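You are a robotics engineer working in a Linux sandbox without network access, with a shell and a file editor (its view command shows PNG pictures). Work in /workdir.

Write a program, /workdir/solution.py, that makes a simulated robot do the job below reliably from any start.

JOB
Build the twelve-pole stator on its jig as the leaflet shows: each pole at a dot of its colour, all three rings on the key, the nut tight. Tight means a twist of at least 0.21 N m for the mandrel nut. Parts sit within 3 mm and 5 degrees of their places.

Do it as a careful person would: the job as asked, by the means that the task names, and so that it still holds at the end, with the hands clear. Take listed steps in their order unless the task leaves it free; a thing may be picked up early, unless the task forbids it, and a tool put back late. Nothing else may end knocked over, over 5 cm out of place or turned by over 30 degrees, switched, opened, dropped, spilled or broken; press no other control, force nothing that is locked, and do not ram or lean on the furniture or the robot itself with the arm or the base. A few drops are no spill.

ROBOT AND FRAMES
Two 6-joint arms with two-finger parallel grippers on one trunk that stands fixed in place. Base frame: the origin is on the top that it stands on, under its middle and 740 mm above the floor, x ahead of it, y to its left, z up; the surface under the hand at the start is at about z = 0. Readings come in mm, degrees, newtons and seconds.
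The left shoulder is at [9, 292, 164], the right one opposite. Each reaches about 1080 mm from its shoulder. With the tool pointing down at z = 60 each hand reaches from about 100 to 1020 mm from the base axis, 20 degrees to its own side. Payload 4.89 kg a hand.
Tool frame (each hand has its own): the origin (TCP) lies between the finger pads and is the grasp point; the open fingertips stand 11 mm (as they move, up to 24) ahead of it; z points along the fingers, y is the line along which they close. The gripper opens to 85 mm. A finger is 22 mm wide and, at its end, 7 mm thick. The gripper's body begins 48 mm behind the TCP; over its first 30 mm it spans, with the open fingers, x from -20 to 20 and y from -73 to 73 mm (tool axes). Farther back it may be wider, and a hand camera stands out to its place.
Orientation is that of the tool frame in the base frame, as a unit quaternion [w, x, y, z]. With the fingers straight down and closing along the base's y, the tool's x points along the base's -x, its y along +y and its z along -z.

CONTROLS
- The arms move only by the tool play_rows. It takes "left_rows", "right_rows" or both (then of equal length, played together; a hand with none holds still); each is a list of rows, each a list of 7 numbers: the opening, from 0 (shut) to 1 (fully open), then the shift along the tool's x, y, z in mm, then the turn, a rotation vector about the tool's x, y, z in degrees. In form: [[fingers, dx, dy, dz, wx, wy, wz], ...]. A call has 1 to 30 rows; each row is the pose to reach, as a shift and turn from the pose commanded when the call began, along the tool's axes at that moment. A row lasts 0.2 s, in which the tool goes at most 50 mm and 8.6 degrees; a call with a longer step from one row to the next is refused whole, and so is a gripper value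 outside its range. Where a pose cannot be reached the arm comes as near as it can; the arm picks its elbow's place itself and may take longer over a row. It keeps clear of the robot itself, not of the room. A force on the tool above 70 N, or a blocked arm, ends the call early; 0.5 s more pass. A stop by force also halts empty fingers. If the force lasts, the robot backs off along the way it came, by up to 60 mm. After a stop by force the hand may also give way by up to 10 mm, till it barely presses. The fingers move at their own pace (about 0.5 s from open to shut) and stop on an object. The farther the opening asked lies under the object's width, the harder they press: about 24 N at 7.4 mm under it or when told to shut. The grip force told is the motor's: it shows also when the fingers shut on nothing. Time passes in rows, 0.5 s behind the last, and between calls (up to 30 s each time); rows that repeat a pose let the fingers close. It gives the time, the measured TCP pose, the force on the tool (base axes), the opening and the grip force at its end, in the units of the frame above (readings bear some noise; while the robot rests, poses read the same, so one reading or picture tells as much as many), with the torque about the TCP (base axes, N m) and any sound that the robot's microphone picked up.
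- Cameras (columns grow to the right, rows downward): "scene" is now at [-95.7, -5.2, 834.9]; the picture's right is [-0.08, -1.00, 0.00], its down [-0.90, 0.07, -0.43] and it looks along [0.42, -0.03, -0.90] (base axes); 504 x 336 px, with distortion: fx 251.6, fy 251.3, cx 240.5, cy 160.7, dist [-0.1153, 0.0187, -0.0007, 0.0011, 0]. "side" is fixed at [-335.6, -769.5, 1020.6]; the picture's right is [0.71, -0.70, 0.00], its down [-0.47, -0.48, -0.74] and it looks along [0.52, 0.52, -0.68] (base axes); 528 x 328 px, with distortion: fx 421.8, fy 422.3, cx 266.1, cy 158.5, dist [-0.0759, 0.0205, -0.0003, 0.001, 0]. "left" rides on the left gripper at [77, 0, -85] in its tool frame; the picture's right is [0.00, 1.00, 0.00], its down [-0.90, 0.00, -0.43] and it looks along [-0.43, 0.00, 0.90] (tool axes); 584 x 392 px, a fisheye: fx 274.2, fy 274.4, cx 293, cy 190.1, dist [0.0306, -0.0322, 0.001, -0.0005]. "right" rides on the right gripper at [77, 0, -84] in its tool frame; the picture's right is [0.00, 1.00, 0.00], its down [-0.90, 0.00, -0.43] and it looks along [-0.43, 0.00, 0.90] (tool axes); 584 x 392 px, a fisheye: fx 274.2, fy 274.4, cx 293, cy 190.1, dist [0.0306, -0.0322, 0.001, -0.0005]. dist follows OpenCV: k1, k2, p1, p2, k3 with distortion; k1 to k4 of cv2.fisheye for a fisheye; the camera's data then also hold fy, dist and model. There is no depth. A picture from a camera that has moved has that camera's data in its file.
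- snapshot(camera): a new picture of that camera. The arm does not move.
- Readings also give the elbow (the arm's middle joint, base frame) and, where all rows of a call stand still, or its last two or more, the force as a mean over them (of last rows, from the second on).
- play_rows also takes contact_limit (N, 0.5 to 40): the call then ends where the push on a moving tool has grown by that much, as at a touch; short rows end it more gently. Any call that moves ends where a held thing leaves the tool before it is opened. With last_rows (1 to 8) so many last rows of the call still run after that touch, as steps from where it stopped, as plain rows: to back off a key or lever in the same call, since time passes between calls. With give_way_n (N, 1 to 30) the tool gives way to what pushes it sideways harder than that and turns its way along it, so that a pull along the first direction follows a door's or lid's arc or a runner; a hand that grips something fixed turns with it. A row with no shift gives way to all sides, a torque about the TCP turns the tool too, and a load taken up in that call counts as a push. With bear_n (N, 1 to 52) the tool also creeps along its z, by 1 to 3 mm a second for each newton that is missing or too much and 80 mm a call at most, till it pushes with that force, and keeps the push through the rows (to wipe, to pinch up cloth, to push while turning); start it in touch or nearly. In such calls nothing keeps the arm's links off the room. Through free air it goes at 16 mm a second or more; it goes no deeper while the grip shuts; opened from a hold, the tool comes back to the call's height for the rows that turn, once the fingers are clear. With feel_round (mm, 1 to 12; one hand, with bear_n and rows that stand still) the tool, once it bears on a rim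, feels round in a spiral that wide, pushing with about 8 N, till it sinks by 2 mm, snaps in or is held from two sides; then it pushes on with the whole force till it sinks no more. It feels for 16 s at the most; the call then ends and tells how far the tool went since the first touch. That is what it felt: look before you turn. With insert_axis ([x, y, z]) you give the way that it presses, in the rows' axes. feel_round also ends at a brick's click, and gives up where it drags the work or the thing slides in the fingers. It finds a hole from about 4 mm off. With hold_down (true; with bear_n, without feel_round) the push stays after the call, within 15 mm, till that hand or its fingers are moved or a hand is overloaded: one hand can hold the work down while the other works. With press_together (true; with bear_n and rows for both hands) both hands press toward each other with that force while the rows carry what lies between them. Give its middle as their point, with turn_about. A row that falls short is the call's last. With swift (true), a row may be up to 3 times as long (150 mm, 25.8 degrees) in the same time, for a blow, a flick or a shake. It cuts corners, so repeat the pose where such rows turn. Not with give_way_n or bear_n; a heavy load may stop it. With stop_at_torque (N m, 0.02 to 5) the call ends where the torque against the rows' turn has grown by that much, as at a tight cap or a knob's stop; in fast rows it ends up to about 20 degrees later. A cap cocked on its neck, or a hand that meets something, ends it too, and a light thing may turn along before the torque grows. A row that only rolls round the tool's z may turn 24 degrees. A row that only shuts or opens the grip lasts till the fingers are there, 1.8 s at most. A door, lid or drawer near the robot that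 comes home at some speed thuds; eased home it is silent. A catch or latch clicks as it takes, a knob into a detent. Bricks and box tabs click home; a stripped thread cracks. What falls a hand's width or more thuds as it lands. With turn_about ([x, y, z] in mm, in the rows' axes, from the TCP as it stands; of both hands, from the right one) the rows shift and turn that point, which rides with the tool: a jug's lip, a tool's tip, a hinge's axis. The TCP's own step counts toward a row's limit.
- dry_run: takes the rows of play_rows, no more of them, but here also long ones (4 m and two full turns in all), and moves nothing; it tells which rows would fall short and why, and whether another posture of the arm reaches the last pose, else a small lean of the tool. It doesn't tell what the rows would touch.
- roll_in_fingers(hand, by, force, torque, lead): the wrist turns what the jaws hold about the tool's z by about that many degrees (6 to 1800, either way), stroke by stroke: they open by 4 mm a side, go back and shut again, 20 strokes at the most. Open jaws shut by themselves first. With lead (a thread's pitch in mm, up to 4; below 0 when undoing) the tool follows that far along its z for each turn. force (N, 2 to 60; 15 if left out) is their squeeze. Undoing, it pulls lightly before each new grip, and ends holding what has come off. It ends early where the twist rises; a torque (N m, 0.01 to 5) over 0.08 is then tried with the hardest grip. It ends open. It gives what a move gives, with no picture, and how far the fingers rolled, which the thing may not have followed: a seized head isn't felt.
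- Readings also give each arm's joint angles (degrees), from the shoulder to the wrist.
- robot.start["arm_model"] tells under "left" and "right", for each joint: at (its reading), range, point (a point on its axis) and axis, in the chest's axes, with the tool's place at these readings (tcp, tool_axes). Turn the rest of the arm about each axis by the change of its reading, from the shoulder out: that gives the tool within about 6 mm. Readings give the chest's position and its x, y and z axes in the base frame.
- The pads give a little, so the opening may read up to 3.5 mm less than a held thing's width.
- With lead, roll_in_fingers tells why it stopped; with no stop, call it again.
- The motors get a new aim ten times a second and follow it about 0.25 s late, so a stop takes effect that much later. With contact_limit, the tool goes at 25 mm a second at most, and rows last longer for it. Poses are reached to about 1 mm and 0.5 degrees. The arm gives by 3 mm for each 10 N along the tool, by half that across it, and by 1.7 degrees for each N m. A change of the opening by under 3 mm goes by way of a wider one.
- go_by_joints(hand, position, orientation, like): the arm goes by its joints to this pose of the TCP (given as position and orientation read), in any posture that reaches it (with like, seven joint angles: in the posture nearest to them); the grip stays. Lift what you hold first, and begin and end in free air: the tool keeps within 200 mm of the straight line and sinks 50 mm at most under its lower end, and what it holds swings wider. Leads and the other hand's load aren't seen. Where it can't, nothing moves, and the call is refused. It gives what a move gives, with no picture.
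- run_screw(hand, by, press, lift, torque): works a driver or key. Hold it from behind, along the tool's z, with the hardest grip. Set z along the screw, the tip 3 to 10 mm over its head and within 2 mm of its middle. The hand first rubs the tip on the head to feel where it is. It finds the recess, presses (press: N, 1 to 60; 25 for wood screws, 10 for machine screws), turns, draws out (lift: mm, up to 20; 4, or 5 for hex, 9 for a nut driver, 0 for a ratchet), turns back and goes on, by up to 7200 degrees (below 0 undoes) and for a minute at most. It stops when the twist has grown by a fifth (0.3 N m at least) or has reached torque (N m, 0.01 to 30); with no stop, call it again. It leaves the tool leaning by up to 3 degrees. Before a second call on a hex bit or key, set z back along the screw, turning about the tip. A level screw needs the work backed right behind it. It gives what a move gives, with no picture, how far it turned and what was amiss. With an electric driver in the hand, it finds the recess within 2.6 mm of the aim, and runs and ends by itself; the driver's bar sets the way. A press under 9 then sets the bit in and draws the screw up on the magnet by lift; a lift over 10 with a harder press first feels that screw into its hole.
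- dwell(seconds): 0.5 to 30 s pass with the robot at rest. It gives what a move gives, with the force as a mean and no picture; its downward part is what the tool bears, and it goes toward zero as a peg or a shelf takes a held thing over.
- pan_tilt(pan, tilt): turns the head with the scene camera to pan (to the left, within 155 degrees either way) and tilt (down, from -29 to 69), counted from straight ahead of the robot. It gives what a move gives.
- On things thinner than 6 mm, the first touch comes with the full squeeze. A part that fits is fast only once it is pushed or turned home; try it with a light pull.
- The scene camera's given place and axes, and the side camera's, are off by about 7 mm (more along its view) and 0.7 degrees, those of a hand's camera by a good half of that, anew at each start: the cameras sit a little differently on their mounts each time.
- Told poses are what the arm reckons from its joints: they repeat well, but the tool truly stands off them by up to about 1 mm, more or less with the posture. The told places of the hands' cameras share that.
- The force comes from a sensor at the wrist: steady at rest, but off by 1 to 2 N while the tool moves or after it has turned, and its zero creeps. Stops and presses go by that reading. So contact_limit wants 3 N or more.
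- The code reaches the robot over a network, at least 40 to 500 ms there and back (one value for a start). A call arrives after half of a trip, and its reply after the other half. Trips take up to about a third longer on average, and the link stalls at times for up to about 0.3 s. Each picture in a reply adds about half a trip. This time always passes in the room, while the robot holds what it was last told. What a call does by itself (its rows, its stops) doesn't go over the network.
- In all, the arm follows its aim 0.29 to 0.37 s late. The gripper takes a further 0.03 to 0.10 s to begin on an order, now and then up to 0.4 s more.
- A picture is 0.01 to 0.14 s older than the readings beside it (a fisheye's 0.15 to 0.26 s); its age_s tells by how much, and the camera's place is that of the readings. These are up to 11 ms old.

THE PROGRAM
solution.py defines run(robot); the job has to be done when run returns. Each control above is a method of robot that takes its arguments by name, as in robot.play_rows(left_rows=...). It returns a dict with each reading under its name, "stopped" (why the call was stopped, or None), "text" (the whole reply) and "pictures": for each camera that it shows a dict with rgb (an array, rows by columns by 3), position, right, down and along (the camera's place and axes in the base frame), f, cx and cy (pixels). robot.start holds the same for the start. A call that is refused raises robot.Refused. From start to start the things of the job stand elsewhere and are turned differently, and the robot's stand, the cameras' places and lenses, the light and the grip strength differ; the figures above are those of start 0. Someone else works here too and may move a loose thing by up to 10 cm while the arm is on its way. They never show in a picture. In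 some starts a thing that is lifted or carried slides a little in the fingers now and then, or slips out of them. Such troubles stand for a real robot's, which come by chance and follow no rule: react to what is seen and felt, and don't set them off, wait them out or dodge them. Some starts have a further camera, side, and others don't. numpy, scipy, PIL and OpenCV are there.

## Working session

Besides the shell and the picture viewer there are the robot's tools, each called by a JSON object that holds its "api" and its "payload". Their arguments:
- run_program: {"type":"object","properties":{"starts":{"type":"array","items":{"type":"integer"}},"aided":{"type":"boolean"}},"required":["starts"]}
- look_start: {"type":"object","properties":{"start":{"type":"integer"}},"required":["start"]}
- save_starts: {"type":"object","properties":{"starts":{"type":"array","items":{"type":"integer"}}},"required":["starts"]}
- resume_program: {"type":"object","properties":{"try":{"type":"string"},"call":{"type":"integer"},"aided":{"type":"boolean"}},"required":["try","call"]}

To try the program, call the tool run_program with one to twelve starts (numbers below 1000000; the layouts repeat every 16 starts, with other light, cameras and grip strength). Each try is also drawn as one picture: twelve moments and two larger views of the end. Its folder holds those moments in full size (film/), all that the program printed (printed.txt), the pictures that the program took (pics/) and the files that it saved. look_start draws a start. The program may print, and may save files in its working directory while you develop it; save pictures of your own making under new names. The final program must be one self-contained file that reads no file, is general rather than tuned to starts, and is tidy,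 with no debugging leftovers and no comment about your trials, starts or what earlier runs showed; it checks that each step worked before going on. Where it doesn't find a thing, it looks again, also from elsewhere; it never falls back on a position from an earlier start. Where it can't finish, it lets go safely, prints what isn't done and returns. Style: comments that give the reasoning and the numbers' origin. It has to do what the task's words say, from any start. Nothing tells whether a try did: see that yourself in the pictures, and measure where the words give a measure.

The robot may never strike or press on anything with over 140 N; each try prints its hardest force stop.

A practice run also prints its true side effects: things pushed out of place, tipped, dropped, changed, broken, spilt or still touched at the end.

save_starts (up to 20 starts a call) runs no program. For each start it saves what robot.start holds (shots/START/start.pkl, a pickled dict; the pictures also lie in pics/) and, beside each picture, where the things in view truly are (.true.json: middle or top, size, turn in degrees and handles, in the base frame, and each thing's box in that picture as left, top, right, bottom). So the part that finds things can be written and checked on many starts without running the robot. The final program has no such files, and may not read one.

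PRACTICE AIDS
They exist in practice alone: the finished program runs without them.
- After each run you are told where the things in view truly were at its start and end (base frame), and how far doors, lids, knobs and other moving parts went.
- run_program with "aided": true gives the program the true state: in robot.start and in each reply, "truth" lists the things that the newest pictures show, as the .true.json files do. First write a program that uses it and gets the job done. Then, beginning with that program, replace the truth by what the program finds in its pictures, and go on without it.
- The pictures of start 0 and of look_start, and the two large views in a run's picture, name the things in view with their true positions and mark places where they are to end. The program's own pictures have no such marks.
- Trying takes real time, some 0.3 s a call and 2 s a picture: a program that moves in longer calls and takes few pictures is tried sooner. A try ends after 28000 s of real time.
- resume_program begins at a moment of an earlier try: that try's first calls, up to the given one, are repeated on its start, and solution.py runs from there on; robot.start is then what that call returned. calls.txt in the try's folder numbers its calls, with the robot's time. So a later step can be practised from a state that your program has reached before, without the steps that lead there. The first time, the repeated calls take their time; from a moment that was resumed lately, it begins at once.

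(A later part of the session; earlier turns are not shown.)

```bash
cd /workdir && ls && ls dev dev/src && wc -l dev/src/*.py && cat dev/mk.sh
```

```text
dev
geo.py
lt.py
pics
runs
shots
solution.py
src_015
start0
dev:
base0.py
cal0.py
cal1.py
cal_003_start0_left.pkl
cal_003_start0_right.pkl
cal_003_start5_left.pkl
cal_003_start5_right.pkl
d1.py
d2.py
d3.py
d4.py
d5.py
d6.py
d7.py
d8.py
d9.py
dbg.py
geo.py
h1.py
m2.py
m3.py
meas.py
mk.sh
mont.py
n1.py
n2.py
nut0.py
opt_pole.py
probe.py
rec.py
sh.py
shapes_par.py
sol.py
src
t1.py
t2.py
t3.py
tg.py
tl.py
v4.py
x0.py

dev/src:
a_head.py
b_shapes.py
c_view.py
d_jig.py
e_parts.py
f_arm.py
g_cell.py
h_grips.py
i_bench.py
j_job.py
  102 dev/src/a_head.py
  171 dev/src/b_shapes.py
  245 dev/src/c_view.py
  115 dev/src/d_jig.py
  267 dev/src/e_parts.py
  287 dev/src/f_arm.py
  122 dev/src/g_cell.py
  108 dev/src/h_grips.py
  294 dev/src/i_bench.py
  239 dev/src/j_job.py
 1950 total
#!/bin/sh
cd /workdir/dev; cat src/*.py > sol.py; cat sol.py rec.py > ../solution.py; echo "log=print" >> sol.py
```

```bash
cd /workdir/dev/src && cat a_head.py b_shapes.py c_view.py
```

```text
"""Builds the twelve-pole stator on its jig.

The leaflet's order is: hub, four red, four yellow and four blue poles, locking
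flange, star ring, terminal ring, nut.

The fits leave about a millimetre of play, less than the cameras and arms are off
by. So each hand camera is first calibrated on the jig's twelve dots, every part is
located by fitting its model to the pictures, and a held part is lined up in a
picture that shows both it and the dots. Each step is checked by touch and by sight.

Units are mm, degrees and N. A pose is a 4 x 4 matrix in the base frame.
"""
import itertools

import cv2
import numpy as np
from scipy import fft, ndimage
from scipy.optimize import least_squares
from scipy.spatial.distance import cdist
from scipy.spatial.transform import Rotation


# ---------------------------------------------------------------- poses

def shift(x=0.0, y=0.0, z=0.0):
    pose = np.eye(4)
    pose[:3, 3] = x, y, z
    return pose


def turn(x=0.0, y=0.0, z=0.0):
    """The pose turned by the rotation vector (x, y, z)."""
    pose = np.eye(4)
    pose[:3, :3] = cv2.Rodrigues(np.radians([float(x), float(y), float(z)]))[0]
    return pose


def frame(x_axis, y_axis, z_axis, origin):
    pose = np.eye(4)
    pose[:3] = np.column_stack([x_axis, y_axis, z_axis, origin])
    return pose


def inverse(pose):
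    return np.linalg.inv(pose)


def carry(pose, points):
    """Points given in the pose's frame, in the outer frame."""
    return np.asarray(points, float) @ pose[:3, :3].T + pose[:3, 3]


def rotation_vector(pose):
    return Rotation.from_matrix(pose[:3, :3]).as_rotvec(degrees=True)


def nudge(step):
    """The pose for six numbers: a shift and a rotation vector."""
    return shift(*step[:3]) @ turn(*step[3:])


def difference(a, b):
    """The six numbers that take pose a to pose b, in a's axes."""
    relative = inverse(a) @ b
    return np.concatenate([relative[:3, 3], rotation_vector(relative)])


def apart(a, b):
    """Distance and angle between two poses."""
    step = difference(a, b)
    return length(step[:3]), length(step[3:])


def length(vector):
    return float(np.linalg.norm(vector))


def unit(vector):
    return np.asarray(vector, float) / length(vector)


def heading(pose):
    return np.degrees(np.arctan2(pose[1, 0], pose[0, 0]))


def tilt(pose):
    return np.degrees(np.arccos(np.clip(pose[2, 2], -1, 1)))


def wrap(angle):
    return (angle + 180.0) % 360.0 - 180.0


def polar(radius, angle):
    angle = np.radians(angle)
    return np.stack([radius * np.cos(angle), radius * np.sin(angle)], -1)


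def at_height(points, z):
    return np.concatenate([points, np.full(points.shape[:-1] + (1,), float(z))], -1)


# ---------------------------------------------------------------- models of the parts
# All sizes were measured in calibrated close-up pictures. A part's origin is the
# middle of its underside. The x axis points to a ring's keyway and to a pole's shoe.

PLASTIC, COPPER, STEEL = 1, 2, 3


class Shape:
    """A part as a stack of slabs along one axis, which makes it easy to draw from
    back to front. Faces that look alike share a tone; the tones' colours are left
    open, since they change with the light."""

    def __init__(self, axis, height):
        self.axis, self.height = axis, height
        self.middle = np.array([0.0, 0.0, height / 2])
        self.corners, self.faces, self.tones = [], [], 1

    def _outline(self, outline, level):
        points = np.roll(at_height(np.asarray(outline, float), level), self.axis + 1, axis=1)
        self.corners.extend(points)
        return np.arange(len(self.corners) - len(points), len(self.corners))

    def _walls(self, low, high, span, material, shades):
        for i, shade in zip(range(len(low)), itertools.cycle(shades)):
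            j = (i + 1) % len(low)
            loop = np.array([low[i], low[j], high[j], high[i]])
            self.faces.append(([loop], span, False, self.tones + shade, material))
        self.tones += max(shades) + 1

    def slab(self, start, end, outline, material, end_outline=None, hole=None, shades=(0,)):
        """Outlines run anticlockwise. The walls take the given shades in turn."""
        span = (start, end)
        low = [self._outline(outline, start)]
        high = [self._outline(outline if end_outline is None else end_outline, end)]
        self._walls(low[0], high[0], span, material, shades)
        if hole is not None:
            low.append(self._outline(hole[::-1], start))
            high.append(self._outline(hole[::-1], end))
            self._walls(low[1], high[1], span, material, (0,))
        self.faces.append(([loop[::-1] for loop in low], span, True, self.tones, material))
        self.faces.append((high, span, True, self.tones, material))
        self.tones += 1

    def finish(self):
        self.corners = np.array(self.corners)
        self.loops, *columns = zip(*self.faces)
        self.span, self.is_cap, tone, material = map(np.array, columns)
        self.tone, self.material = np.append(0, tone), np.append(0, material)  # 0: background
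        rims = [self.corners[loops[0]] for loops in self.loops]
        self.centres = np.array([rim.mean(0) for rim in rims])
        self.normals = np.array([unit(np.cross(rim, np.roll(rim, -1, 0)).sum(0)) for rim in rims])
        self.radius = np.linalg.norm(self.corners - self.middle, axis=1).max()
        return self

    def draw(self, in_camera, focal, size):
        """A pinhole picture that holds each pixel's face number, counted from 1."""
        eye = inverse(in_camera)[:3, 3]
        seen = carry(in_camera, self.corners)
        pixels = np.round((seen[:, :2] / seen[:, 2:] * focal + (size - 1) / 2) * 16).astype(np.int32)
        sight = eye - self.centres
        facing = (sight * self.normals).sum(1) > 0
        slab_gap = np.maximum(self.span[:, 0] - eye[self.axis], eye[self.axis] - self.span[:, 1])
        side_gap = np.linalg.norm(np.delete(sight, self.axis, 1), axis=1)
        picture = np.zeros((size, size), np.uint16)
        for face in np.lexsort((-side_gap, self.is_cap, -slab_gap)):
            if facing[face]:
                cv2.fillPoly(picture, [pixels[loop] for loop in self.loops[face]], int(face) + 1, shift=4)
        return picture


def circle(radius, corners=48):
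    return polar(radius, np.arange(corners) * 360.0 / corners)


def oblong(half_width, low, high):
    return np.array([[-half_width, low], [half_width, low], [half_width, high], [-half_width, high]])


def mirrored(right_half):
    right_half = np.array(right_half, float)
    return np.vstack([right_half, right_half[::-1] * [-1, 1]])


def turned(outline, angle):
    return carry(turn(z=angle), at_height(np.asarray(outline, float), 0))[:, :2]


KEYED_BORE = np.vstack([polar(10.35, np.linspace(13, 347, 28)), [[12.3, -2.3], [12.3, 2.3]]])
SLOT_ANGLES = 15.0 + 30.0 * np.arange(12)  # from the key, of the slots, the dots and the star ring's tabs


def pole_shape():
    def dovetail(half):
        return mirrored([[half - 1.5, 7.5], [half, 10.5], [half, 27.5]])

    def coil(half):
        return mirrored([[half - 3.5, 0.2], [half - 1.1, 1.3], [half, 3.7],
                         [half, 31.2], [half - 1.1, 33.6], [half - 3.5, 34.7]])

    shape = Shape(0, 41.4)
    shape.slab(-16.2, -10.3, dovetail(3.65), STEEL, dovetail(2.0), shades=(0, 0, 1))
    shape.slab(-10.3, -8.45, oblong(6.9, 0, 41.4), PLASTIC, shades=(0, 1))
    shape.slab(-8.45, 8.45, coil(6.85), COPPER, coil(10.6))
    shape.slab(-8.45, 8.45, oblong(2.9, 34.7, 36.5), PLASTIC, shades=(0, 1))
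    shape.slab(8.45, 10.3, oblong(11.3, 0, 41.4), PLASTIC, shades=(0, 1))
    shape.slab(10.3, 12.5, oblong(12.55, 7.5, 27.5), STEEL, shades=(0, 1))
    shape.slab(12.5, 13.85, oblong(12.55, 7.5, 27.5), STEEL, oblong(4.2, 7.5, 27.5), shades=(0, 1))
    return shape.finish()


def hub_shape():
    def slotted(mouth, floor):
        one = [polar(29.0, -15), [28.85, -mouth], [23.2, -floor], [23.2, floor], [28.85, mouth]]
        return np.vstack([turned(one, angle) for angle in SLOT_ANGLES])

    shape = Shape(2, 20.0)
    shape.slab(0, 18, slotted(2.3, 3.75), STEEL, hole=KEYED_BORE, shades=(0, 1, 2, 3, 0))
    shape.slab(18, 20, slotted(2.3, 3.75), STEEL, slotted(2.95, 4.7), hole=KEYED_BORE, shades=(0, 1, 2, 3, 0))
    return shape.finish()


def flange_shape():
    shape = Shape(2, 17.0)
    shape.slab(0, 3.5, circle(28.4), STEEL, hole=KEYED_BORE)
    shape.slab(3.5, 16.7, circle(16.9), STEEL, hole=KEYED_BORE)
    return shape.finish()


def star_ring_shape():
    shape = Shape(2, 9.0)
    for angle in SLOT_ANGLES:
        shape.slab(0, 0.5, turned(oblong(2, 26, 29.2), angle), COPPER)
        shape.tones = 1  # the tabs all look alike
    shape.tones = 3
    shape.slab(0.5, 8.4, circle(27.0), PLASTIC, hole=KEYED_BORE)
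    shape.slab(8.4, 8.6, circle(24.05), COPPER, hole=circle(21.05))
    return shape.finish()


POSTS = {"blue": 34.3, "yellow": 0.0, "red": -34.3}  # the terminal ring's, from its keyway


def terminal_ring_shape():
    shape = Shape(2, 8.0)
    shape.slab(0, 8, circle(28.5), PLASTIC, hole=KEYED_BORE)
    for angle in POSTS.values():
        shape.slab(8, 11.5, circle(4.3, 16) + polar(23.0, angle), STEEL)
    return shape.finish()


def nut_shape():
    shape = Shape(2, 22.5)
    for start, end, radius in ((-0.1, 0, 4.3), (0, 2.2, 13.9), (2.2, 11.8, 8.0), (11.8, 22.5, 14.5), (22.5, 22.6, 4.3)):
        shape.slab(start, end, circle(radius, 32), STEEL)  # the bore shows as a dark disc at each end
    return shape.finish()


POLE_COLOURS = ("red", "yellow", "blue")
POLE = pole_shape()
SHAPES = {"hub": hub_shape(), "flange": flange_shape(), "star ring": star_ring_shape(),
          "terminal ring": terminal_ring_shape(), "nut": nut_shape(), **dict.fromkeys(POLE_COLOURS, POLE)}

# The jig's origin lies on the bench under the mandrel; its x axis points to the key.
PLATE_RADIUS, PLATE_TOP, KEY_TOP, STUD_TOP = 75.0, 10.0, 71.0, 82.0
DOTS = at_height(polar(64.0, SLOT_ANGLES), PLATE_TOP)
DOT_COLOURS = POLE_COLOURS * 4
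POLE_SEATS = [turn(z=angle) @ shift(39.7, 0, 10.3) for angle in SLOT_ANGLES]
# The leaflet's steps: each part with its seats in the jig's frame. The parts stack up on the mandrel's collar.
STEPS = {"hub": [shift(z=18)], **{colour: POLE_SEATS[i::3] for i, colour in enumerate(POLE_COLOURS)},
         "flange": [shift(z=38)], "star ring": [shift(z=55)], "terminal ring": [shift(z=64)], "nut": [shift(z=72)]}

# ---------------------------------------------------------------- pictures

# A hand camera's nominal place on the tool: it looks 25.5 degrees inward.
NOMINAL_MOUNT = shift(77.0, 0.0, -85.0) @ turn(y=-25.5) @ turn(z=90.0)


def fingertip(opening):
    """How far the fingertips stand ahead of the TCP. They swing on 57 mm links,
    from 11 mm when open to 24 mm when shut."""
    return 24.8 - 57.0 + np.sqrt(57.0 ** 2 - (opening / 2 - 5.0) ** 2)


def gripper_boxes(opening):
    """Boxes (low corner, high corner) in the tool frame that enclose the gripper:
    pad, bracket, knuckle and links of each finger, then the palm."""
    y, z = opening / 2, fingertip(opening)
    finger = np.array([[[-11, y, z - 38], [11, y + 7, z]],
                       [[-8, y + 7, z - 38], [8, y + 13.5, z - 6]],
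                       [[-14, y, z - 58], [14, y + 37, z - 38]],
                       [[-20, min(y, 20), -75], [20, max(y + 37, 64), z - 50]]], float)
    other = np.sort(finger * [1, -1, 1], axis=1)
    return np.concatenate([finger, other, [[[-38, -42, -140], [38, 42, -60]]]])


def balanced(rgb):
    """Takes out the colour cast: most of what is pale in a picture is the grey bench."""
    pixels = rgb[::4, ::4].reshape(-1, 3)
    pale = pixels[(pixels.min(1) > 0.7 * pixels.max(1)) & (pixels.min(1) > 60) & (pixels.max(1) < 240)]
    if len(pale) < 100:
        return rgb
    return rgb / np.median(pale / pale.mean(1, keepdims=True), 0)


HUES = {"red": (-25, 9), "copper": (9, 37), "yellow": (37, 68), "green": (95, 170), "blue": (205, 250)}


def colour_maps(rgb):
    """For each colour, how surely each pixel has it (0 to 1)."""
    hue, saturation, value = cv2.split(cv2.cvtColor(cv2.GaussianBlur(rgb, (0, 0), 0.7).clip(0), cv2.COLOR_RGB2HSV))
    vivid = np.clip((saturation * value / (value + 12) - 0.16) / 0.14, 0, 1)  # 12 hushes the grain in the dark
    return {name: vivid * np.clip(((high - low) / 2 - np.abs(wrap(hue - (low + high) / 2))) / 6 + 0.5, 0, 1)
            for name, (low, high) in HUES.items()}


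def level_grid(low, high, pitch, z):
    """Points of a level rectangle; the first index runs along x."""
    axes = [np.arange(a, b + pitch / 2, pitch) for a, b in zip(low, high)]
    return at_height(np.stack(np.meshgrid(*axes, indexing="ij"), -1), z)


class View:
    """A picture with the pose of its camera, and the screens (obstacles) that may hide things in it."""

    def __init__(self, picture, camera, hand=None, tool=None, screens=()):
        self.rgb = balanced(np.asarray(picture["rgb"], np.float32))
        self.camera, self.hand, self.tool, self.screens = camera, hand, tool, screens
        self.focal = np.array([picture["f"], picture.get("fy", picture["f"])])
        self.centre = np.array([picture["cx"], picture["cy"]])
        self.fisheye = picture.get("model") == "fisheye"
        self.dist = np.append(picture.get("dist", []), np.zeros(5))

    def project(self, points):
        """Pixels of points in the base frame; far outside the picture where unseen."""
        x, y, z = np.moveaxis(carry(inverse(self.camera), points), -1, 0)
        k = self.dist
        off_axis = np.arctan2(np.hypot(x, y), z)
        if self.fisheye:
            t = off_axis ** 2
            scale = off_axis * (1 + t * (k[0] + t * (k[1] + t * (k[2] + t * k[3])))) / (np.hypot(x, y) + 1e-9)
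            u, v = x * scale, y * scale
        else:
            x, y = x / np.maximum(z, 1.0), y / np.maximum(z, 1.0)
            t = x * x + y * y
            scale = 1 + t * (k[0] + t * (k[1] + t * k[4]))
            u = x * scale + 2 * k[2] * x * y + k[3] * (t + 2 * x * x)
            v = y * scale + 2 * k[3] * x * y + k[2] * (t + 2 * y * y)
        pixels = np.stack([u, v], -1) * self.focal + self.centre
        # The fisheye's image circle ends at 60 degrees.
        return np.where(off_axis[..., None] < np.radians(58), pixels, -1000.0)

    def sample(self, points):
        """Colours at a grid of points, and which of them lie in the picture."""
        pixels = self.project(points).astype(np.float32)
        inside = ((pixels > 1) & (pixels < np.array(self.rgb.shape[1::-1]) - 2)).all(-1)
        return cv2.remap(self.rgb, pixels, None, cv2.INTER_CUBIC, borderMode=cv2.BORDER_REPLICATE), inside

    def screen_depth(self, points):
        """Where the line of sight to each point meets a screen, as a share of
        the way to the point; infinite where it doesn't."""
        eye = self.camera[:3, 3]
        sights = (points - eye).reshape(-1, 3).astype(np.float32)

        def entry(sights, to_box, half):
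            steps = 1 / (to_box[:3, :3].astype(np.float32) @ sights.T + 1e-9)
            cuts = [(side - carry(to_box, eye)).astype(np.float32)[:, None] * steps for side in (-half, half)]
            enter, leave = np.minimum(*cuts).max(0), np.maximum(*cuts).min(0)
            return np.where((enter < leave) & (enter > 0), enter, np.inf)

        depth = np.full(len(sights), np.inf, np.float32)
        for to_box, half, rounding in self.screens:
            if entry(sights[::len(sights) // 300 + 1], to_box, half + rounding + 6).min() < np.inf:  # most are far off
                depth = np.minimum(depth, entry(sights, to_box, half + 0.8 * rounding))
        return depth.reshape(points.shape[:-1])

    def shows(self, points):
        return self.sample(points)[1] & (self.screen_depth(points) > 1)


class Patch:
    """The surroundings of one point in a view, as a small pinhole picture."""

    def __init__(self, view, point, size, pitch):
        """size is in pixels, pitch in mm per pixel at the point."""
        eye = view.camera[:3, 3]
        along = unit(point - eye)
        right = unit(np.cross(view.camera[:3, 1], along))
        # The odd roll keeps upright edges off the pixel grid, so that rounding averages out.
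        self.camera = frame(right, np.cross(along, right), along, eye) @ turn(z=17)
        self.size, self.distance = size, length(point - eye)
        self.focal = self.distance / pitch
        steps = (np.arange(size) - (size - 1) / 2) / self.focal
        self.rays = at_height(np.stack(np.meshgrid(steps, steps), -1), 1)
        points = carry(self.camera, self.rays)
        self.rgb, self.inside = view.sample(points)
        self.screen = view.screen_depth(points)


# ---------------------------------------------------------------- fitting a model to pictures

CELL = 10  # pixels a side within which a face has one colour
FINE = 4   # the model is drawn this much finer than the picture


def cells(picture):
    """Cuts a picture into cells: (cell, pixel, channel)."""
    n = len(picture) // CELL
    return picture.reshape(n, CELL, n, CELL, -1).swapaxes(1, 2).reshape(n * n, CELL * CELL, -1)


def grow(mask, pixels):
    return cv2.dilate(mask.astype(np.uint8), np.ones((2 * pixels + 1,) * 2, np.uint8)) > 0


def compare(shape, pose, patch, blur):
    """How well the shape's edges explain a patch, and the way to a better pose.

    In each cell the colours of the faces are fitted by least squares, so that only
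    the edges' places count and not light, shadow or gloss. Cells that stay badly
    explained (clutter, the coil's texture) weigh little.
    Returns each cell's gain (the log ratio of its unexplained variance without and
    with the edges) and the normal equations for a step of the pose about its middle.
    """
    in_camera = inverse(patch.camera) @ pose
    n = patch.size
    faces = shape.draw(in_camera, patch.focal * FINE, n * FINE)
    pixel = np.arange(n * n).reshape(n, n).repeat(FINE, 0).repeat(FINE, 1)
    cover = np.bincount((pixel * shape.tones + shape.tone[faces]).ravel(), minlength=n * n * shape.tones)
    cover = cv2.GaussianBlur(cover.reshape(n, n, -1).astype(np.float32) / FINE ** 2, (0, 0), blur)

    face = faces[FINE // 2::FINE, FINE // 2::FINE].astype(int) - 1
    normals = shape.normals @ in_camera[:3, :3].T
    offsets = (normals * carry(in_camera, shape.centres)).sum(1)
    middle = carry(in_camera, shape.middle)
    depth = offsets[face] / np.minimum((normals[face] * patch.rays).sum(-1), -1e-3)
    far = middle[2] + shape.radius
    depth = np.where(face < 0, far, np.clip(depth, middle[2] - shape.radius, far)).astype(np.float32)
    screened = np.isfinite(patch.screen)
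    screen_outline = grow(screened, 2) & grow(~screened, 2) & (face < 0)
    usable = patch.inside & ~screen_outline & ~grow((face >= 0) & (patch.screen < depth - 3), 2)
    depth = cv2.erode(depth, np.ones((5, 5), np.uint8))  # an edge moves with the nearer face

    slope_y, slope_x = np.gradient(cover, axis=(0, 1))
    edge = cells((np.abs(slope_x) + np.abs(slope_y)).sum(-1) * usable).sum((1, 2))
    active = (edge > 0.8 * CELL) & (cells(usable).mean((1, 2)) > 0.4)
    if not active.any():
        return np.zeros(0), np.zeros((6, 6)), np.zeros(6)
    mask = cells(usable)[active].astype(np.float32)
    count = mask.sum(1, keepdims=True)

    def centred(picture):
        values = cells(picture.astype(np.float32))[active]
        return (values - (values * mask).sum(1, keepdims=True) / count) * mask

    def explain(basis, values):
        across = basis.swapaxes(1, 2)
        weights = np.linalg.solve(across @ basis + 0.1 * np.eye(basis.shape[2], dtype=np.float32), across @ values)
        return weights, values - basis @ weights

    def variance(rest):
        return 2.0 + (rest ** 2).sum((1, 2)) / (3 * count.ravel())  # 2.0: the least grain

    seen, ramps = centred(patch.rgb), centred(patch.rays[..., :2] * patch.focal / CELL)
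    basis = np.concatenate([cells(cover)[active] * mask, ramps], 2)
    colours, rest = explain(basis, seen)
    gain = np.log(variance(explain(ramps, seen)[1]) / variance(rest))

    rays, depth = cells(patch.rays)[active], cells(depth)[active]
    axes = in_camera[:3, :3].T
    arm = (rays * depth - middle)[..., None, :]
    motion = np.concatenate([np.broadcast_to(axes, arm.shape[:2] + (3, 3)), np.radians(np.cross(axes, arm))], 2)
    flow = (motion[..., :2] - rays[..., None, :2] * motion[..., 2:]) * (patch.focal / depth)[..., None]
    slopes = np.stack([cells(s)[active] * mask @ colours[:, :-2] for s in (slope_x, slope_y)], -1)
    change = -(slopes @ flow.swapaxes(2, 3).astype(np.float32))
    change = explain(basis, change.reshape(len(basis), -1, 18))[1].reshape(len(basis), -1, 6)
    # Neighbouring pixels and the three colours share their errors: 30 count as one.
    weighted = (change / (30 * variance(rest))[:, None, None]).reshape(-1, 6)
    return gain, weighted.T @ change.reshape(-1, 6), weighted.T @ rest.ravel()


def patch_round(shape, pose, view, coarseness=1.0):
    middle = carry(pose, shape.middle)
    pitch = coarseness * length(middle - view.camera[:3, 3]) / view.focal[0]
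    size = CELL * int(np.ceil((2.1 * shape.radius / pitch + 8) / CELL))
    patch = Patch(view, middle, size, pitch)
    patch.rgb = cv2.GaussianBlur(patch.rgb, (0, 0), 0.6)
    return patch


FREE = np.array([20.0, 20.0, 20.0, 20.0, 20.0, 20.0])


def fit(shape, pose, views, leeway=FREE, expected=None, stages=(2.0, 1.0), axes=np.eye(4)):
    """Refines a pose on several views, from coarse pixels to fine ones.

    leeway holds how far the pose may differ from the expected one (standard
    deviations along and about the axes, which are given in the part's frame).
    Returns the pose and its score: the mean gain of the cells with edges.
    """
    to_middle = shift(*shape.middle)
    expected = pose if expected is None else expected
    both = np.kron(np.eye(2), axes[:3, :3])
    stiffness = both @ np.diag(np.asarray(leeway, float) ** -2) @ both.T
    for coarseness in stages:
        patches = [patch_round(shape, pose, view, coarseness) for view in views]
        for _ in range(10):
            gains, hessians, slopes = zip(*(compare(shape, pose, patch, 0.7 + 0.3 / coarseness) for patch in patches))
            pull = stiffness @ difference(pose @ to_middle, expected @ to_middle)
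            step = np.linalg.solve(sum(hessians) + stiffness, sum(slopes) + pull)
            pose = pose @ to_middle @ nudge(step) @ inverse(to_middle)
            if length(step[:3]) < 0.03 * coarseness and length(step[3:]) < 0.1 * coarseness:
                break
    gains = np.concatenate(gains)
    return pose, float(gains.sum() / (len(gains) + 3))
```

```bash
cd /workdir/dev/src && cat d_jig.py e_parts.py
```

```text
# ---------------------------------------------------------------- finding the jig and the leaflet

def find_jig(view):
    """The jig's rough pose from its pattern of dots (which repeats every 90 degrees)."""
    pitch = 2.0
    grid = level_grid((0, -400), (600, 400), pitch, PLATE_TOP)
    rgb, inside = view.sample(grid)
    maps = colour_maps(rgb)
    spots = {name: np.minimum(cv2.GaussianBlur(maps[name] * inside, (0, 0), 2) * 4, 1) for name in POLE_COLOURS}
    best, jig = 7.0, None  # more than seven of the twelve dots have to show
    for angle in range(0, 90, 3):
        offsets = np.round(turned(DOTS[:, :2], angle) / pitch).astype(int)
        votes = sum(np.roll(spots[name], -offset, (0, 1)) for name, offset in zip(DOT_COLOURS, offsets))
        votes = cv2.GaussianBlur(votes, (0, 0), 1)
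        if votes.max() > best:
            best, jig = votes.max(), shift(*grid.reshape(-1, 3)[votes.argmax(), :2]) @ turn(z=angle)
    return jig


def find_dots(view, jig):
    """Numbers and pixels of the dots that show whole near where the jig's pose puts them."""
    window = level_grid((-12, -12), (12, 12), 0.5, 0)
    offsets = window[..., :2].reshape(-1, 2)
    numbers, pixels = [], []
    for number, dot in enumerate(carry(jig, DOTS)):
        for _ in range(4):
            rgb, inside = view.sample(dot + window)
            rgb = cv2.GaussianBlur(rgb, (0, 0), 1)
            saturation = np.ptp(rgb, axis=-1) / (rgb.max(-1) + 8)
            plate, paint = np.percentile(saturation, [40, 95])
            weights = np.clip((saturation - plate) / (paint - plate + 1e-6) * 3 - 1, 0, 1).ravel() + 1e-9
            dot[:2] += weights @ offsets / weights.sum()
        radii = 2 * np.sqrt(np.linalg.eigvalsh(np.cov(offsets.T, aweights=weights)))
        coloured = colour_maps(rgb)[DOT_COLOURS[number]].ravel() @ weights > 0.3 * weights.sum()
        if inside.all() and coloured and 4.5 < radii[0] and radii[1] < min(6.2, 1.1 * radii[0]):  # a dot's is 5 mm
            numbers.append(number)
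            pixels.append(view.project(dot))
    return numbers, np.reshape(pixels, (-1, 2))


def calibrate(views, jig):
    """The camera's true mount and the jig's pose, from views of the dots from all sides.

    Also returns the misfit in pixels, which is infinite if too few dots were seen.
    """
    mount = NOMINAL_MOUNT
    for _ in range(2):
        found = [find_dots(view, jig) for view in views]
        if sum(len(numbers) >= 6 for numbers, _ in found) < 4:
            return mount, jig, np.inf

        def poses(x, start=jig):
            return NOMINAL_MOUNT @ nudge(x[:6]), shift(*x[6:9]) @ start @ turn(z=x[9])

        def misfit(x):
            mount, jig = poses(x)
            errors = [x[:3] / 30, x[3:6] / 3, [jig[2, 3]]]  # the mount is near its nominal place, the bench at z = 0
            for view, (numbers, pixels) in zip(views, found):
                view.camera = view.tool @ mount
                errors.append((view.project(carry(jig, DOTS[numbers])) - pixels).ravel())
            return np.concatenate(errors)

        best = least_squares(misfit, np.zeros(10), loss="soft_l1", f_scale=0.5).x
        mount, jig = poses(best)
    return mount, jig, float(np.median(np.abs(misfit(best))))


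def jig_seen_in(view, jig):
    """The jig's pose by the dots in one view. That takes out the arm's error in this posture."""
    numbers, pixels = find_dots(view, jig)
    if len(numbers) < 3:
        log('  dots', len(numbers))
        return jig

    def misfit(offset):
        return np.append(view.project(carry(shift(*offset) @ jig, DOTS[numbers])) - pixels, offset / 2)

    offset = least_squares(misfit, np.zeros(2), loss="soft_l1", f_scale=0.5).x
    log('  dots', len(numbers), offset)
    return shift(*offset) @ jig if length(offset) < 2.5 else jig


def face_the_key(views, jig):
    """Of the four headings that the dots allow, the one with the dark key on the mandrel."""
    strip = np.array([[[12.0, y, z] for y in (-5, -1, 1, 5)] for z in range(24, 64, 2)])

    def darkness(pose):
        facing = [view for view in views if carry(inverse(pose), view.camera[:3, 3])[0] > 30]
        shades = [view.sample(carry(pose, strip))[0].mean((0, 2)) for view in facing]
        return max((1 - shade[1:3].mean() / min(shade[0], shade[3]) for shade in shades), default=0.0)

    return max((jig @ turn(z=angle) for angle in (0, 90, 180, 270)), key=darkness)


LEAFLET_WIDTH, LEAFLET_HEIGHT, LEAFLET_LEAN = 420.0, 297.0, 31.0  # an A3 sheet that leans back


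def find_leaflet(view):
    """The pose of the middle of the leaflet's foot: where its outline has bright paper just inside."""
    half, margin = LEAFLET_WIDTH / 2, 8.0
    pairs = [[[0, y, z + inward], [0, y, z - inward]] for y in np.linspace(-190, 190, 8)
             for z, inward in ((0, margin), (LEAFLET_HEIGHT, -margin))]
    pairs += [[[0, y + inward, z], [0, y - inward, z]] for z in np.linspace(20, 270, 6)
              for y, inward in ((-half, margin), (half, -margin))]
    feet = level_grid((380, -350), (700, 350), 6.0, 5.0).reshape(-1, 1, 3)
    best, foot = -np.inf, None
    for angle in range(-24, 25, 2):
        outline = carry(turn(z=angle) @ turn(y=LEAFLET_LEAN), pairs).reshape(1, -1, 3)
        shade = np.log(view.sample(feet + outline)[0].min(-1).clip(1))
        votes = (shade[:, ::2] - shade[:, 1::2]).clip(-0.2, 0.2).sum(1)
        if votes.max() > best:
            best, foot = votes.max(), shift(*feet[votes > votes.max() - 0.05, 0].mean(0)) @ turn(z=angle)
    return foot


# ---------------------------------------------------------------- finding the parts

PAINT = {"terminal ring": "green", **{colour: colour for colour in POLE_COLOURS}}


def edge_field(picture, faint):
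    """Each pixel's edge direction as cosine and sine of twice its angle, so that it
    doesn't matter which side is darker. Faint edges and soft shadows count little."""
    sharp = cv2.GaussianBlur(picture, (0, 0), 0.7) - 0.8 * cv2.GaussianBlur(picture, (0, 0), 2.5)
    dx, dy = (cv2.Sobel(sharp, cv2.CV_32F, *order, scale=1 / 8) for order in ((1, 0), (0, 1)))
    xx, yy, xy = (np.einsum("ijk,ijk->ij", *pair) for pair in ((dx, dx), (dy, dy), (dx, dy)))
    nearby = cv2.GaussianBlur(xx + yy, (0, 0), 2)
    return np.dstack([xx - yy, 2 * xy]) / (xx + yy + 0.5 * nearby + faint ** 2)[..., None]


class Traits:
    """What a view shows round a point, and what a model would show there: edges, paint and copper."""

    def __init__(self, view, point, span, pitch):
        self.pitch = max(pitch, length(point - view.camera[:3, 3]) / view.focal[0])
        size = int(span / self.pitch) * 2 + 3
        self.patch = Patch(view, point, 2 * size, self.pitch / 2)
        rgb = cv2.resize(self.patch.rgb, (size, size), interpolation=cv2.INTER_AREA)
        hidden = grow(~self.patch.inside | (self.patch.screen < self.patch.distance), 3)
        self.usable = (~hidden[::2, ::2]).astype(np.float32)
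        self.colours = colour_maps(rgb)
        self.edges = edge_field(np.log(rgb.clip(0) + 15), 0.015)

    def spectrum(self, picture):
        return fft.rfft2(np.atleast_3d(picture).transpose(2, 0, 1), (fft.next_fast_len(len(self.usable), True),) * 2)

    def seen(self, name):
        paint = self.colours[PAINT[name]] if name in PAINT else 0 * self.usable
        return np.dstack([self.edges, paint, self.colours["copper"]]) * self.usable[..., None]

    def expected(self, name, attitude):
        """The model with its middle in the middle of the patch."""
        shape = SHAPES[name]
        size = int(shape.radius / self.pitch) * 2 + 3
        in_camera = inverse(self.patch.camera) @ attitude
        in_camera[:3, 3] = [0, 0, self.patch.distance] - in_camera[:3, :3] @ shape.middle
        cap, plastic = np.append(False, shape.is_cap), shape.material == PLASTIC
        # Any shades will do that differ between caps, walls, materials and background.
        shades = np.column_stack([cap * (1 + 0.4 * np.sin(2.4 * shape.tone)), 0.4 * (shape.tone > 0) + plastic,
                                  plastic * (name in PAINT), shape.material == COPPER]).astype(np.float32)
        picture = cv2.resize(shades[shape.draw(in_camera, self.patch.focal, 2 * size)], (size, size),
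                             interpolation=cv2.INTER_AREA)
        return np.dstack([edge_field(cv2.GaussianBlur(picture, (0, 0), 0.6), 0.03), picture[..., 2:]])

    def offsets(self, points):
        """Of points from the patch's middle, in pixels."""
        local = carry(inverse(self.patch.camera), points)
        return (local[..., :2] / local[..., 2:] * self.patch.focal / 2).astype(np.float32)

    def match(self, spectrum, expected, offsets):
        """How much of the expected traits shows with the model's middle at each offset,
        and how much of them is in sight there. spectrum is that of the traits seen."""
        margin = len(expected) // 2
        in_sight = cv2.blur(self.usable, (margin, margin))[margin:-margin, margin:-margin] * (expected ** 2).sum()
        shown = fft.irfft2((spectrum * self.spectrum(expected).conj()).sum(0), (spectrum.shape[1],) * 2)
        return cv2.remap(np.dstack([shown[:len(in_sight), :len(in_sight)], in_sight]),
                         offsets + len(in_sight) // 2, None, cv2.INTER_LINEAR)


def best_views(views, point, count):
    """The views that see the surroundings of a point from nearest and most from above."""
    around = point + level_grid((-20, -20), (20, 20), 20, 0)

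    def worth(view):
        sight = view.camera[:3, 3] - point
        return view.shows(around).mean() ** 2 * sight[2] / length(sight) ** 2

    worths = np.array([worth(view) for view in views])
    return [views[i] for i in np.argsort(-worths)[:count] if worths[i] > 0.45 * worths.max()]


def resting_height(shape, attitude):
    """Of the part's middle over what it lies on."""
    return -((shape.corners - shape.middle) @ attitude[2, :3]).min()


def layers(centre, reach, pitch, heights):
    return np.vstack([level_grid(centre[:2] - reach, centre[:2] + reach, pitch, z) for z in heights])


def search(name, traits, middles, attitudes):
    """Tries the model in each attitude at each of the middles. Returns each attitude's best pose, best first."""
    prepared = [(trait, trait.spectrum(trait.seen(name)), trait.offsets(middles)) for trait in traits]
    found = []
    for attitude in attitudes:
        shown, in_sight = np.moveaxis(sum(trait.match(spectrum, trait.expected(name, attitude), offsets)
                                          for trait, spectrum, offsets in prepared), -1, 0)
        evidence = shown / np.sqrt(np.maximum(in_sight, 0.5 * in_sight.max() + 1))
        best = np.unravel_index(evidence.argmax(), evidence.shape)
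        found.append((evidence[best], shift(*middles[best]) @ attitude @ shift(*-SHAPES[name].middle)))
    return [pose for _, pose in sorted(found, key=lambda entry: -entry[0])]


def attitude_of(pose):
    return shift(*-pose[:3, 3]) @ pose


def standing(name):
    """The upright attitudes that look different, the keyway aside."""
    angles = {"hub": range(0, 30, 5), "star ring": range(0, 30, 5), "flange": [0], "nut": [0]}
    return [turn(z=angle) for angle in angles.get(name, range(0, 360, 10))]


def lying_anyhow(name):
    """Attitudes that leave no gap wider than 30 degrees for a pole, and 20 for a round part."""
    step = 30 if name in POLE_COLOURS else 20
    rolls = range(0, 360, 30) if name in POLE_COLOURS else range(0, 360, 60) if name == "terminal ring" else [0]
    return [turn(z=angle) @ turn(y=lean) @ turn(z=roll) for lean in range(0, 181, step) for roll in rolls
            for angle in np.arange(0, 360, 360 / max(1, round(360 / step * np.sin(np.radians(lean)))))]


def likeness(name, pose, views):
    """The shares of the model's edges and of its telling colour that the views show in their places."""
    shape, shown, in_sight = SHAPES[name], np.zeros(4), np.zeros(4)
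    for view in views:
        traits = Traits(view, carry(pose, shape.middle), shape.radius, 0.7)
        expected = traits.expected(name, pose)
        shown += (expected * traits.seen(name)).sum((0, 1))
        in_sight += (expected ** 2 * traits.usable[..., None]).sum((0, 1))
    edges, paint, copper = np.add.reduceat(shown, [0, 2, 3]) / (np.add.reduceat(in_sight, [0, 2, 3]) + 5)
    return edges, paint if name in PAINT else copper if name == "star ring" else 1.0


class Part:
    """A part as fitted to some views, from a first guess at its pose."""

    def __init__(self, name, guess, views, leeway=(20, 20, 3, 5, 5, 20), **options):
        self.name, self.shape = name, SHAPES[name]
        if name in ("flange", "nut"):  # their outlines don't tell their turn
            leeway = (*leeway[:5], 0.01)
        self.pose, self.score = fit(self.shape, guess, views, leeway, **options)
        self.edges, self.colour = likeness(name, self.pose, views)
        # True fits score above 0.9, and show half of their edges and of their colour.
        self.convincing = self.score > 0.6 and self.edges > 0.35 and self.colour > 0.35
        self.merit = self.score * self.edges * min(self.colour, 0.8) * (1 if tilt(self.pose) < 45 else 0.85)  # in doubt, it stands

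    @property
    def middle(self):
        return carry(self.pose, self.shape.middle)

    def shows_in(self, view):
        """False if the view has the part's place in sight, but not the part."""
        return view.shows(carry(self.pose, self.shape.corners)[None]).mean() < 0.5 or min(likeness(self.name, self.pose, [view])) > 0.27

    def refitted(self, views):
        """A closer fit. A part that is nearly upright stands flat."""
        if tilt(self.pose) > 2.5:
            return Part(self.name, self.pose, views, FREE, stages=(1.0,))
        flat = shift(*self.middle) @ turn(z=heading(self.pose)) @ shift(*-self.shape.middle)
        return Part(self.name, flat, views, (20, 20, 3, 0.05, 0.05, 20), stages=(1.0,))

    def blocks(self):
        """The part as obstacles."""
        if self.shape is POLE:
            return [block((-10.3, -11.3, 0), (10.3, 11.3, 41.4), self.pose), block((-16, -12, 7), (14, 12, 28), self.pose)]
        return drum(self.shape.corners[:, 0].max(), 0, max(self.shape.height, 18), self.pose)  # 18: the terminal posts


def fit_anyhow(name, middles, views, count=4):
    """The likeliest fits of a part in any attitude, with its middle near one of the given ones."""
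    shape, centre = SHAPES[name], middles.mean((0, 1))
    span = np.linalg.norm(middles - centre, axis=-1).max() + shape.radius + 8
    parts = []
    for guess in search(name, [Traits(view, centre, span, 1.3) for view in views], middles, lying_anyhow(name))[:count]:
        middle = carry(guess, shape.middle)
        traits = [Traits(view, middle, shape.radius + 16, 1.0) for view in views]
        for step in (12, 5):
            nearby = [attitude_of(guess) @ turn(*angles) for angles in itertools.product((0, -step, step), repeat=3)]
            guess = search(name, traits, layers(middle, 6, 1.0, middle[2] + np.arange(-6, 7, 3)), nearby)[0]
        parts.append(Part(name, guess, views, FREE))
    return parts


def locate(name, point, reach, views, may_have_fallen=False):
    """The best fit of a part within some reach of a point."""
    shape = SHAPES[name]
    traits = [Traits(view, np.append(point[:2], shape.height / 2), 1.3 * reach + shape.radius + 8, 1.0) for view in views]
    heights = shape.height / 2 + np.array([0, 4])  # a tray is 4 mm thick
    guesses = search(name, traits, layers(point, reach, 1.0, heights), standing(name))
    others = [guess for guess in guesses if apart(guess, guesses[0])[1] > 40]
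    parts = [Part(name, guess, views) for guess in guesses[:1] + others[:1]]
    if may_have_fallen:
        parts += fit_anyhow(name, layers(point, reach, 1.5, max(point[2], 18) + np.arange(-12, 9, 4)), views)
    return max(parts, key=lambda part: part.merit)


def find_keyway(part, views):
    """Turns a ring's pose so that its x axis points to the keyway: the stretch just outside
    the bore that doesn't look like the face beside it. Returns whether that is beyond doubt."""
    width, signs = 23, np.zeros(360)  # in degrees
    rings = np.stack([at_height(circle(radius, 360), part.shape.height - 0.3) for radius in (11.2, 11.7, 13.8, 14.3)])
    for view in views:
        centred, _ = fit(part.shape, part.pose, [view], (2, 2, 0.01, 0.01, 0.01, 0.01), stages=(1.0,))
        points = carry(centred, rings)
        shade = ndimage.gaussian_filter1d(np.log(view.sample(points)[0].clip(0) + 15), 2, axis=1, mode="wrap")
        odd = ndimage.uniform_filter1d(np.linalg.norm(shade[:2].mean(0) - shade[2:].mean(0), axis=1), width, mode="wrap")
        sides = np.array([np.roll(odd, width), np.roll(odd, -width)])
        clear = ndimage.minimum_filter1d(view.shows(points).all(0), 3 * width, mode="wrap")
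        signs += clear * (odd - (sides.max(0) + sides.mean(0)) / 2)
    angle = int(signs.argmax())
    # Teeth, tabs and posts tell the turn more finely, if only up to their own spacing.
    spacing = {"flange": 1, "terminal ring": 360}.get(part.name, 30)
    part.pose = part.pose @ turn(z=spacing * round(angle / spacing))
    return part.name == "terminal ring" or signs[angle] > 2.2 * max(np.roll(signs, -angle)[25:-25].max(), 0.08)


def spot(views, low, high):
    """Points in a rectangle of the bench where a part may be: (paint or None, point), the likeliest first."""
    tile, pitch, spots = 96.0, 1.6, []
    disc = (np.hypot(*np.mgrid[-8:9, -8:9]) < 8).astype(np.float32)  # about a pole's width
    for centre in level_grid(np.add(low, tile / 2), high, tile, 15).reshape(-1, 3):
        traits = [Traits(view, centre, 118, pitch) for view in best_views(views, centre, 3)]
        points = layers(centre, tile / 2 + 12, pitch, [2])
        # The flange's model answers to all three rings. The bars are half of what true parts reach.
        for name, bar in {"red": 0.12, "yellow": 0.12, "blue": 0.12, "flange": 0.3, "nut": 0.38, "hub": 0.17}.items():
            if name in POLE_COLOURS:
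                trials = [[(trait.colours[name] * trait.usable, disc) for trait in traits]]
            else:
                trials = [[(trait.seen(name), trait.expected(name, attitude)) for trait in traits]
                          for attitude in standing(name)[::2]]
            share, middles = np.zeros(points.shape[:2]), points + SHAPES[name].middle
            for trial in trials if traits else ():
                sums = sum(cv2.dilate(trait.match(trait.spectrum(seen), expected, trait.offsets(middles)), None)
                           for trait, (seen, expected) in zip(traits, trial))
                share = np.maximum(share, sums[..., 0] / np.maximum(sums[..., 1], 0.4 * sums[..., 1].max() + 1))
            share = cv2.GaussianBlur(share, (0, 0), 0.8)
            peaks = ((share > bar) & (share == ndimage.maximum_filter(share, 25)))[1:-1, 1:-1]
            spots += [(value / bar, PAINT.get(name), point)
                      for value, point in zip(share[1:-1, 1:-1][peaks], points[1:-1, 1:-1][peaks])]
    return [entry[1:] for entry in sorted(spots, key=lambda entry: -entry[0])]


def identify(paint, point, views):
    """The part at a spotted point, or None."""
    near = best_views(views, point, 5)
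    for hand in dict.fromkeys(view.hand for view in near):  # one arm's views at a time: the two differ by up to 2 mm
        own = [view for view in near if view.hand == hand][:3]
        if paint:
            fits = [locate(paint, point, 14, own)]
            fits += [] if fits[0].convincing else [locate(paint, point, 14, own[:2], may_have_fallen=True)]
        else:
            fits = [locate(name, point, 10, own) for name in SHAPES if name not in POLE_COLOURS]
        fits = [part for part in fits if part.convincing]
        if fits:
            # The steel parts' models fit the coloured rings nearly as well as their own do.
            return max(fits, key=lambda part: ("ring" in part.name, part.merit))
    return None


def find_parts(views, low, high, is_free):
    """The parts that the views show in a rectangle of the bench, where is_free(point) allows one."""
    parts, tried = [], []
    for paint, point in spot(views, low, high):
        known = [length((part.middle - point)[:2]) < part.shape.radius for part in parts]
        known += [other == paint and length(place - point) < 8 for other, place in tried]
        if is_free(point) and not any(known):
            tried.append((paint, point))
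            part = identify(paint, point, views)
            parts += [part] if part else []
    return parts
```

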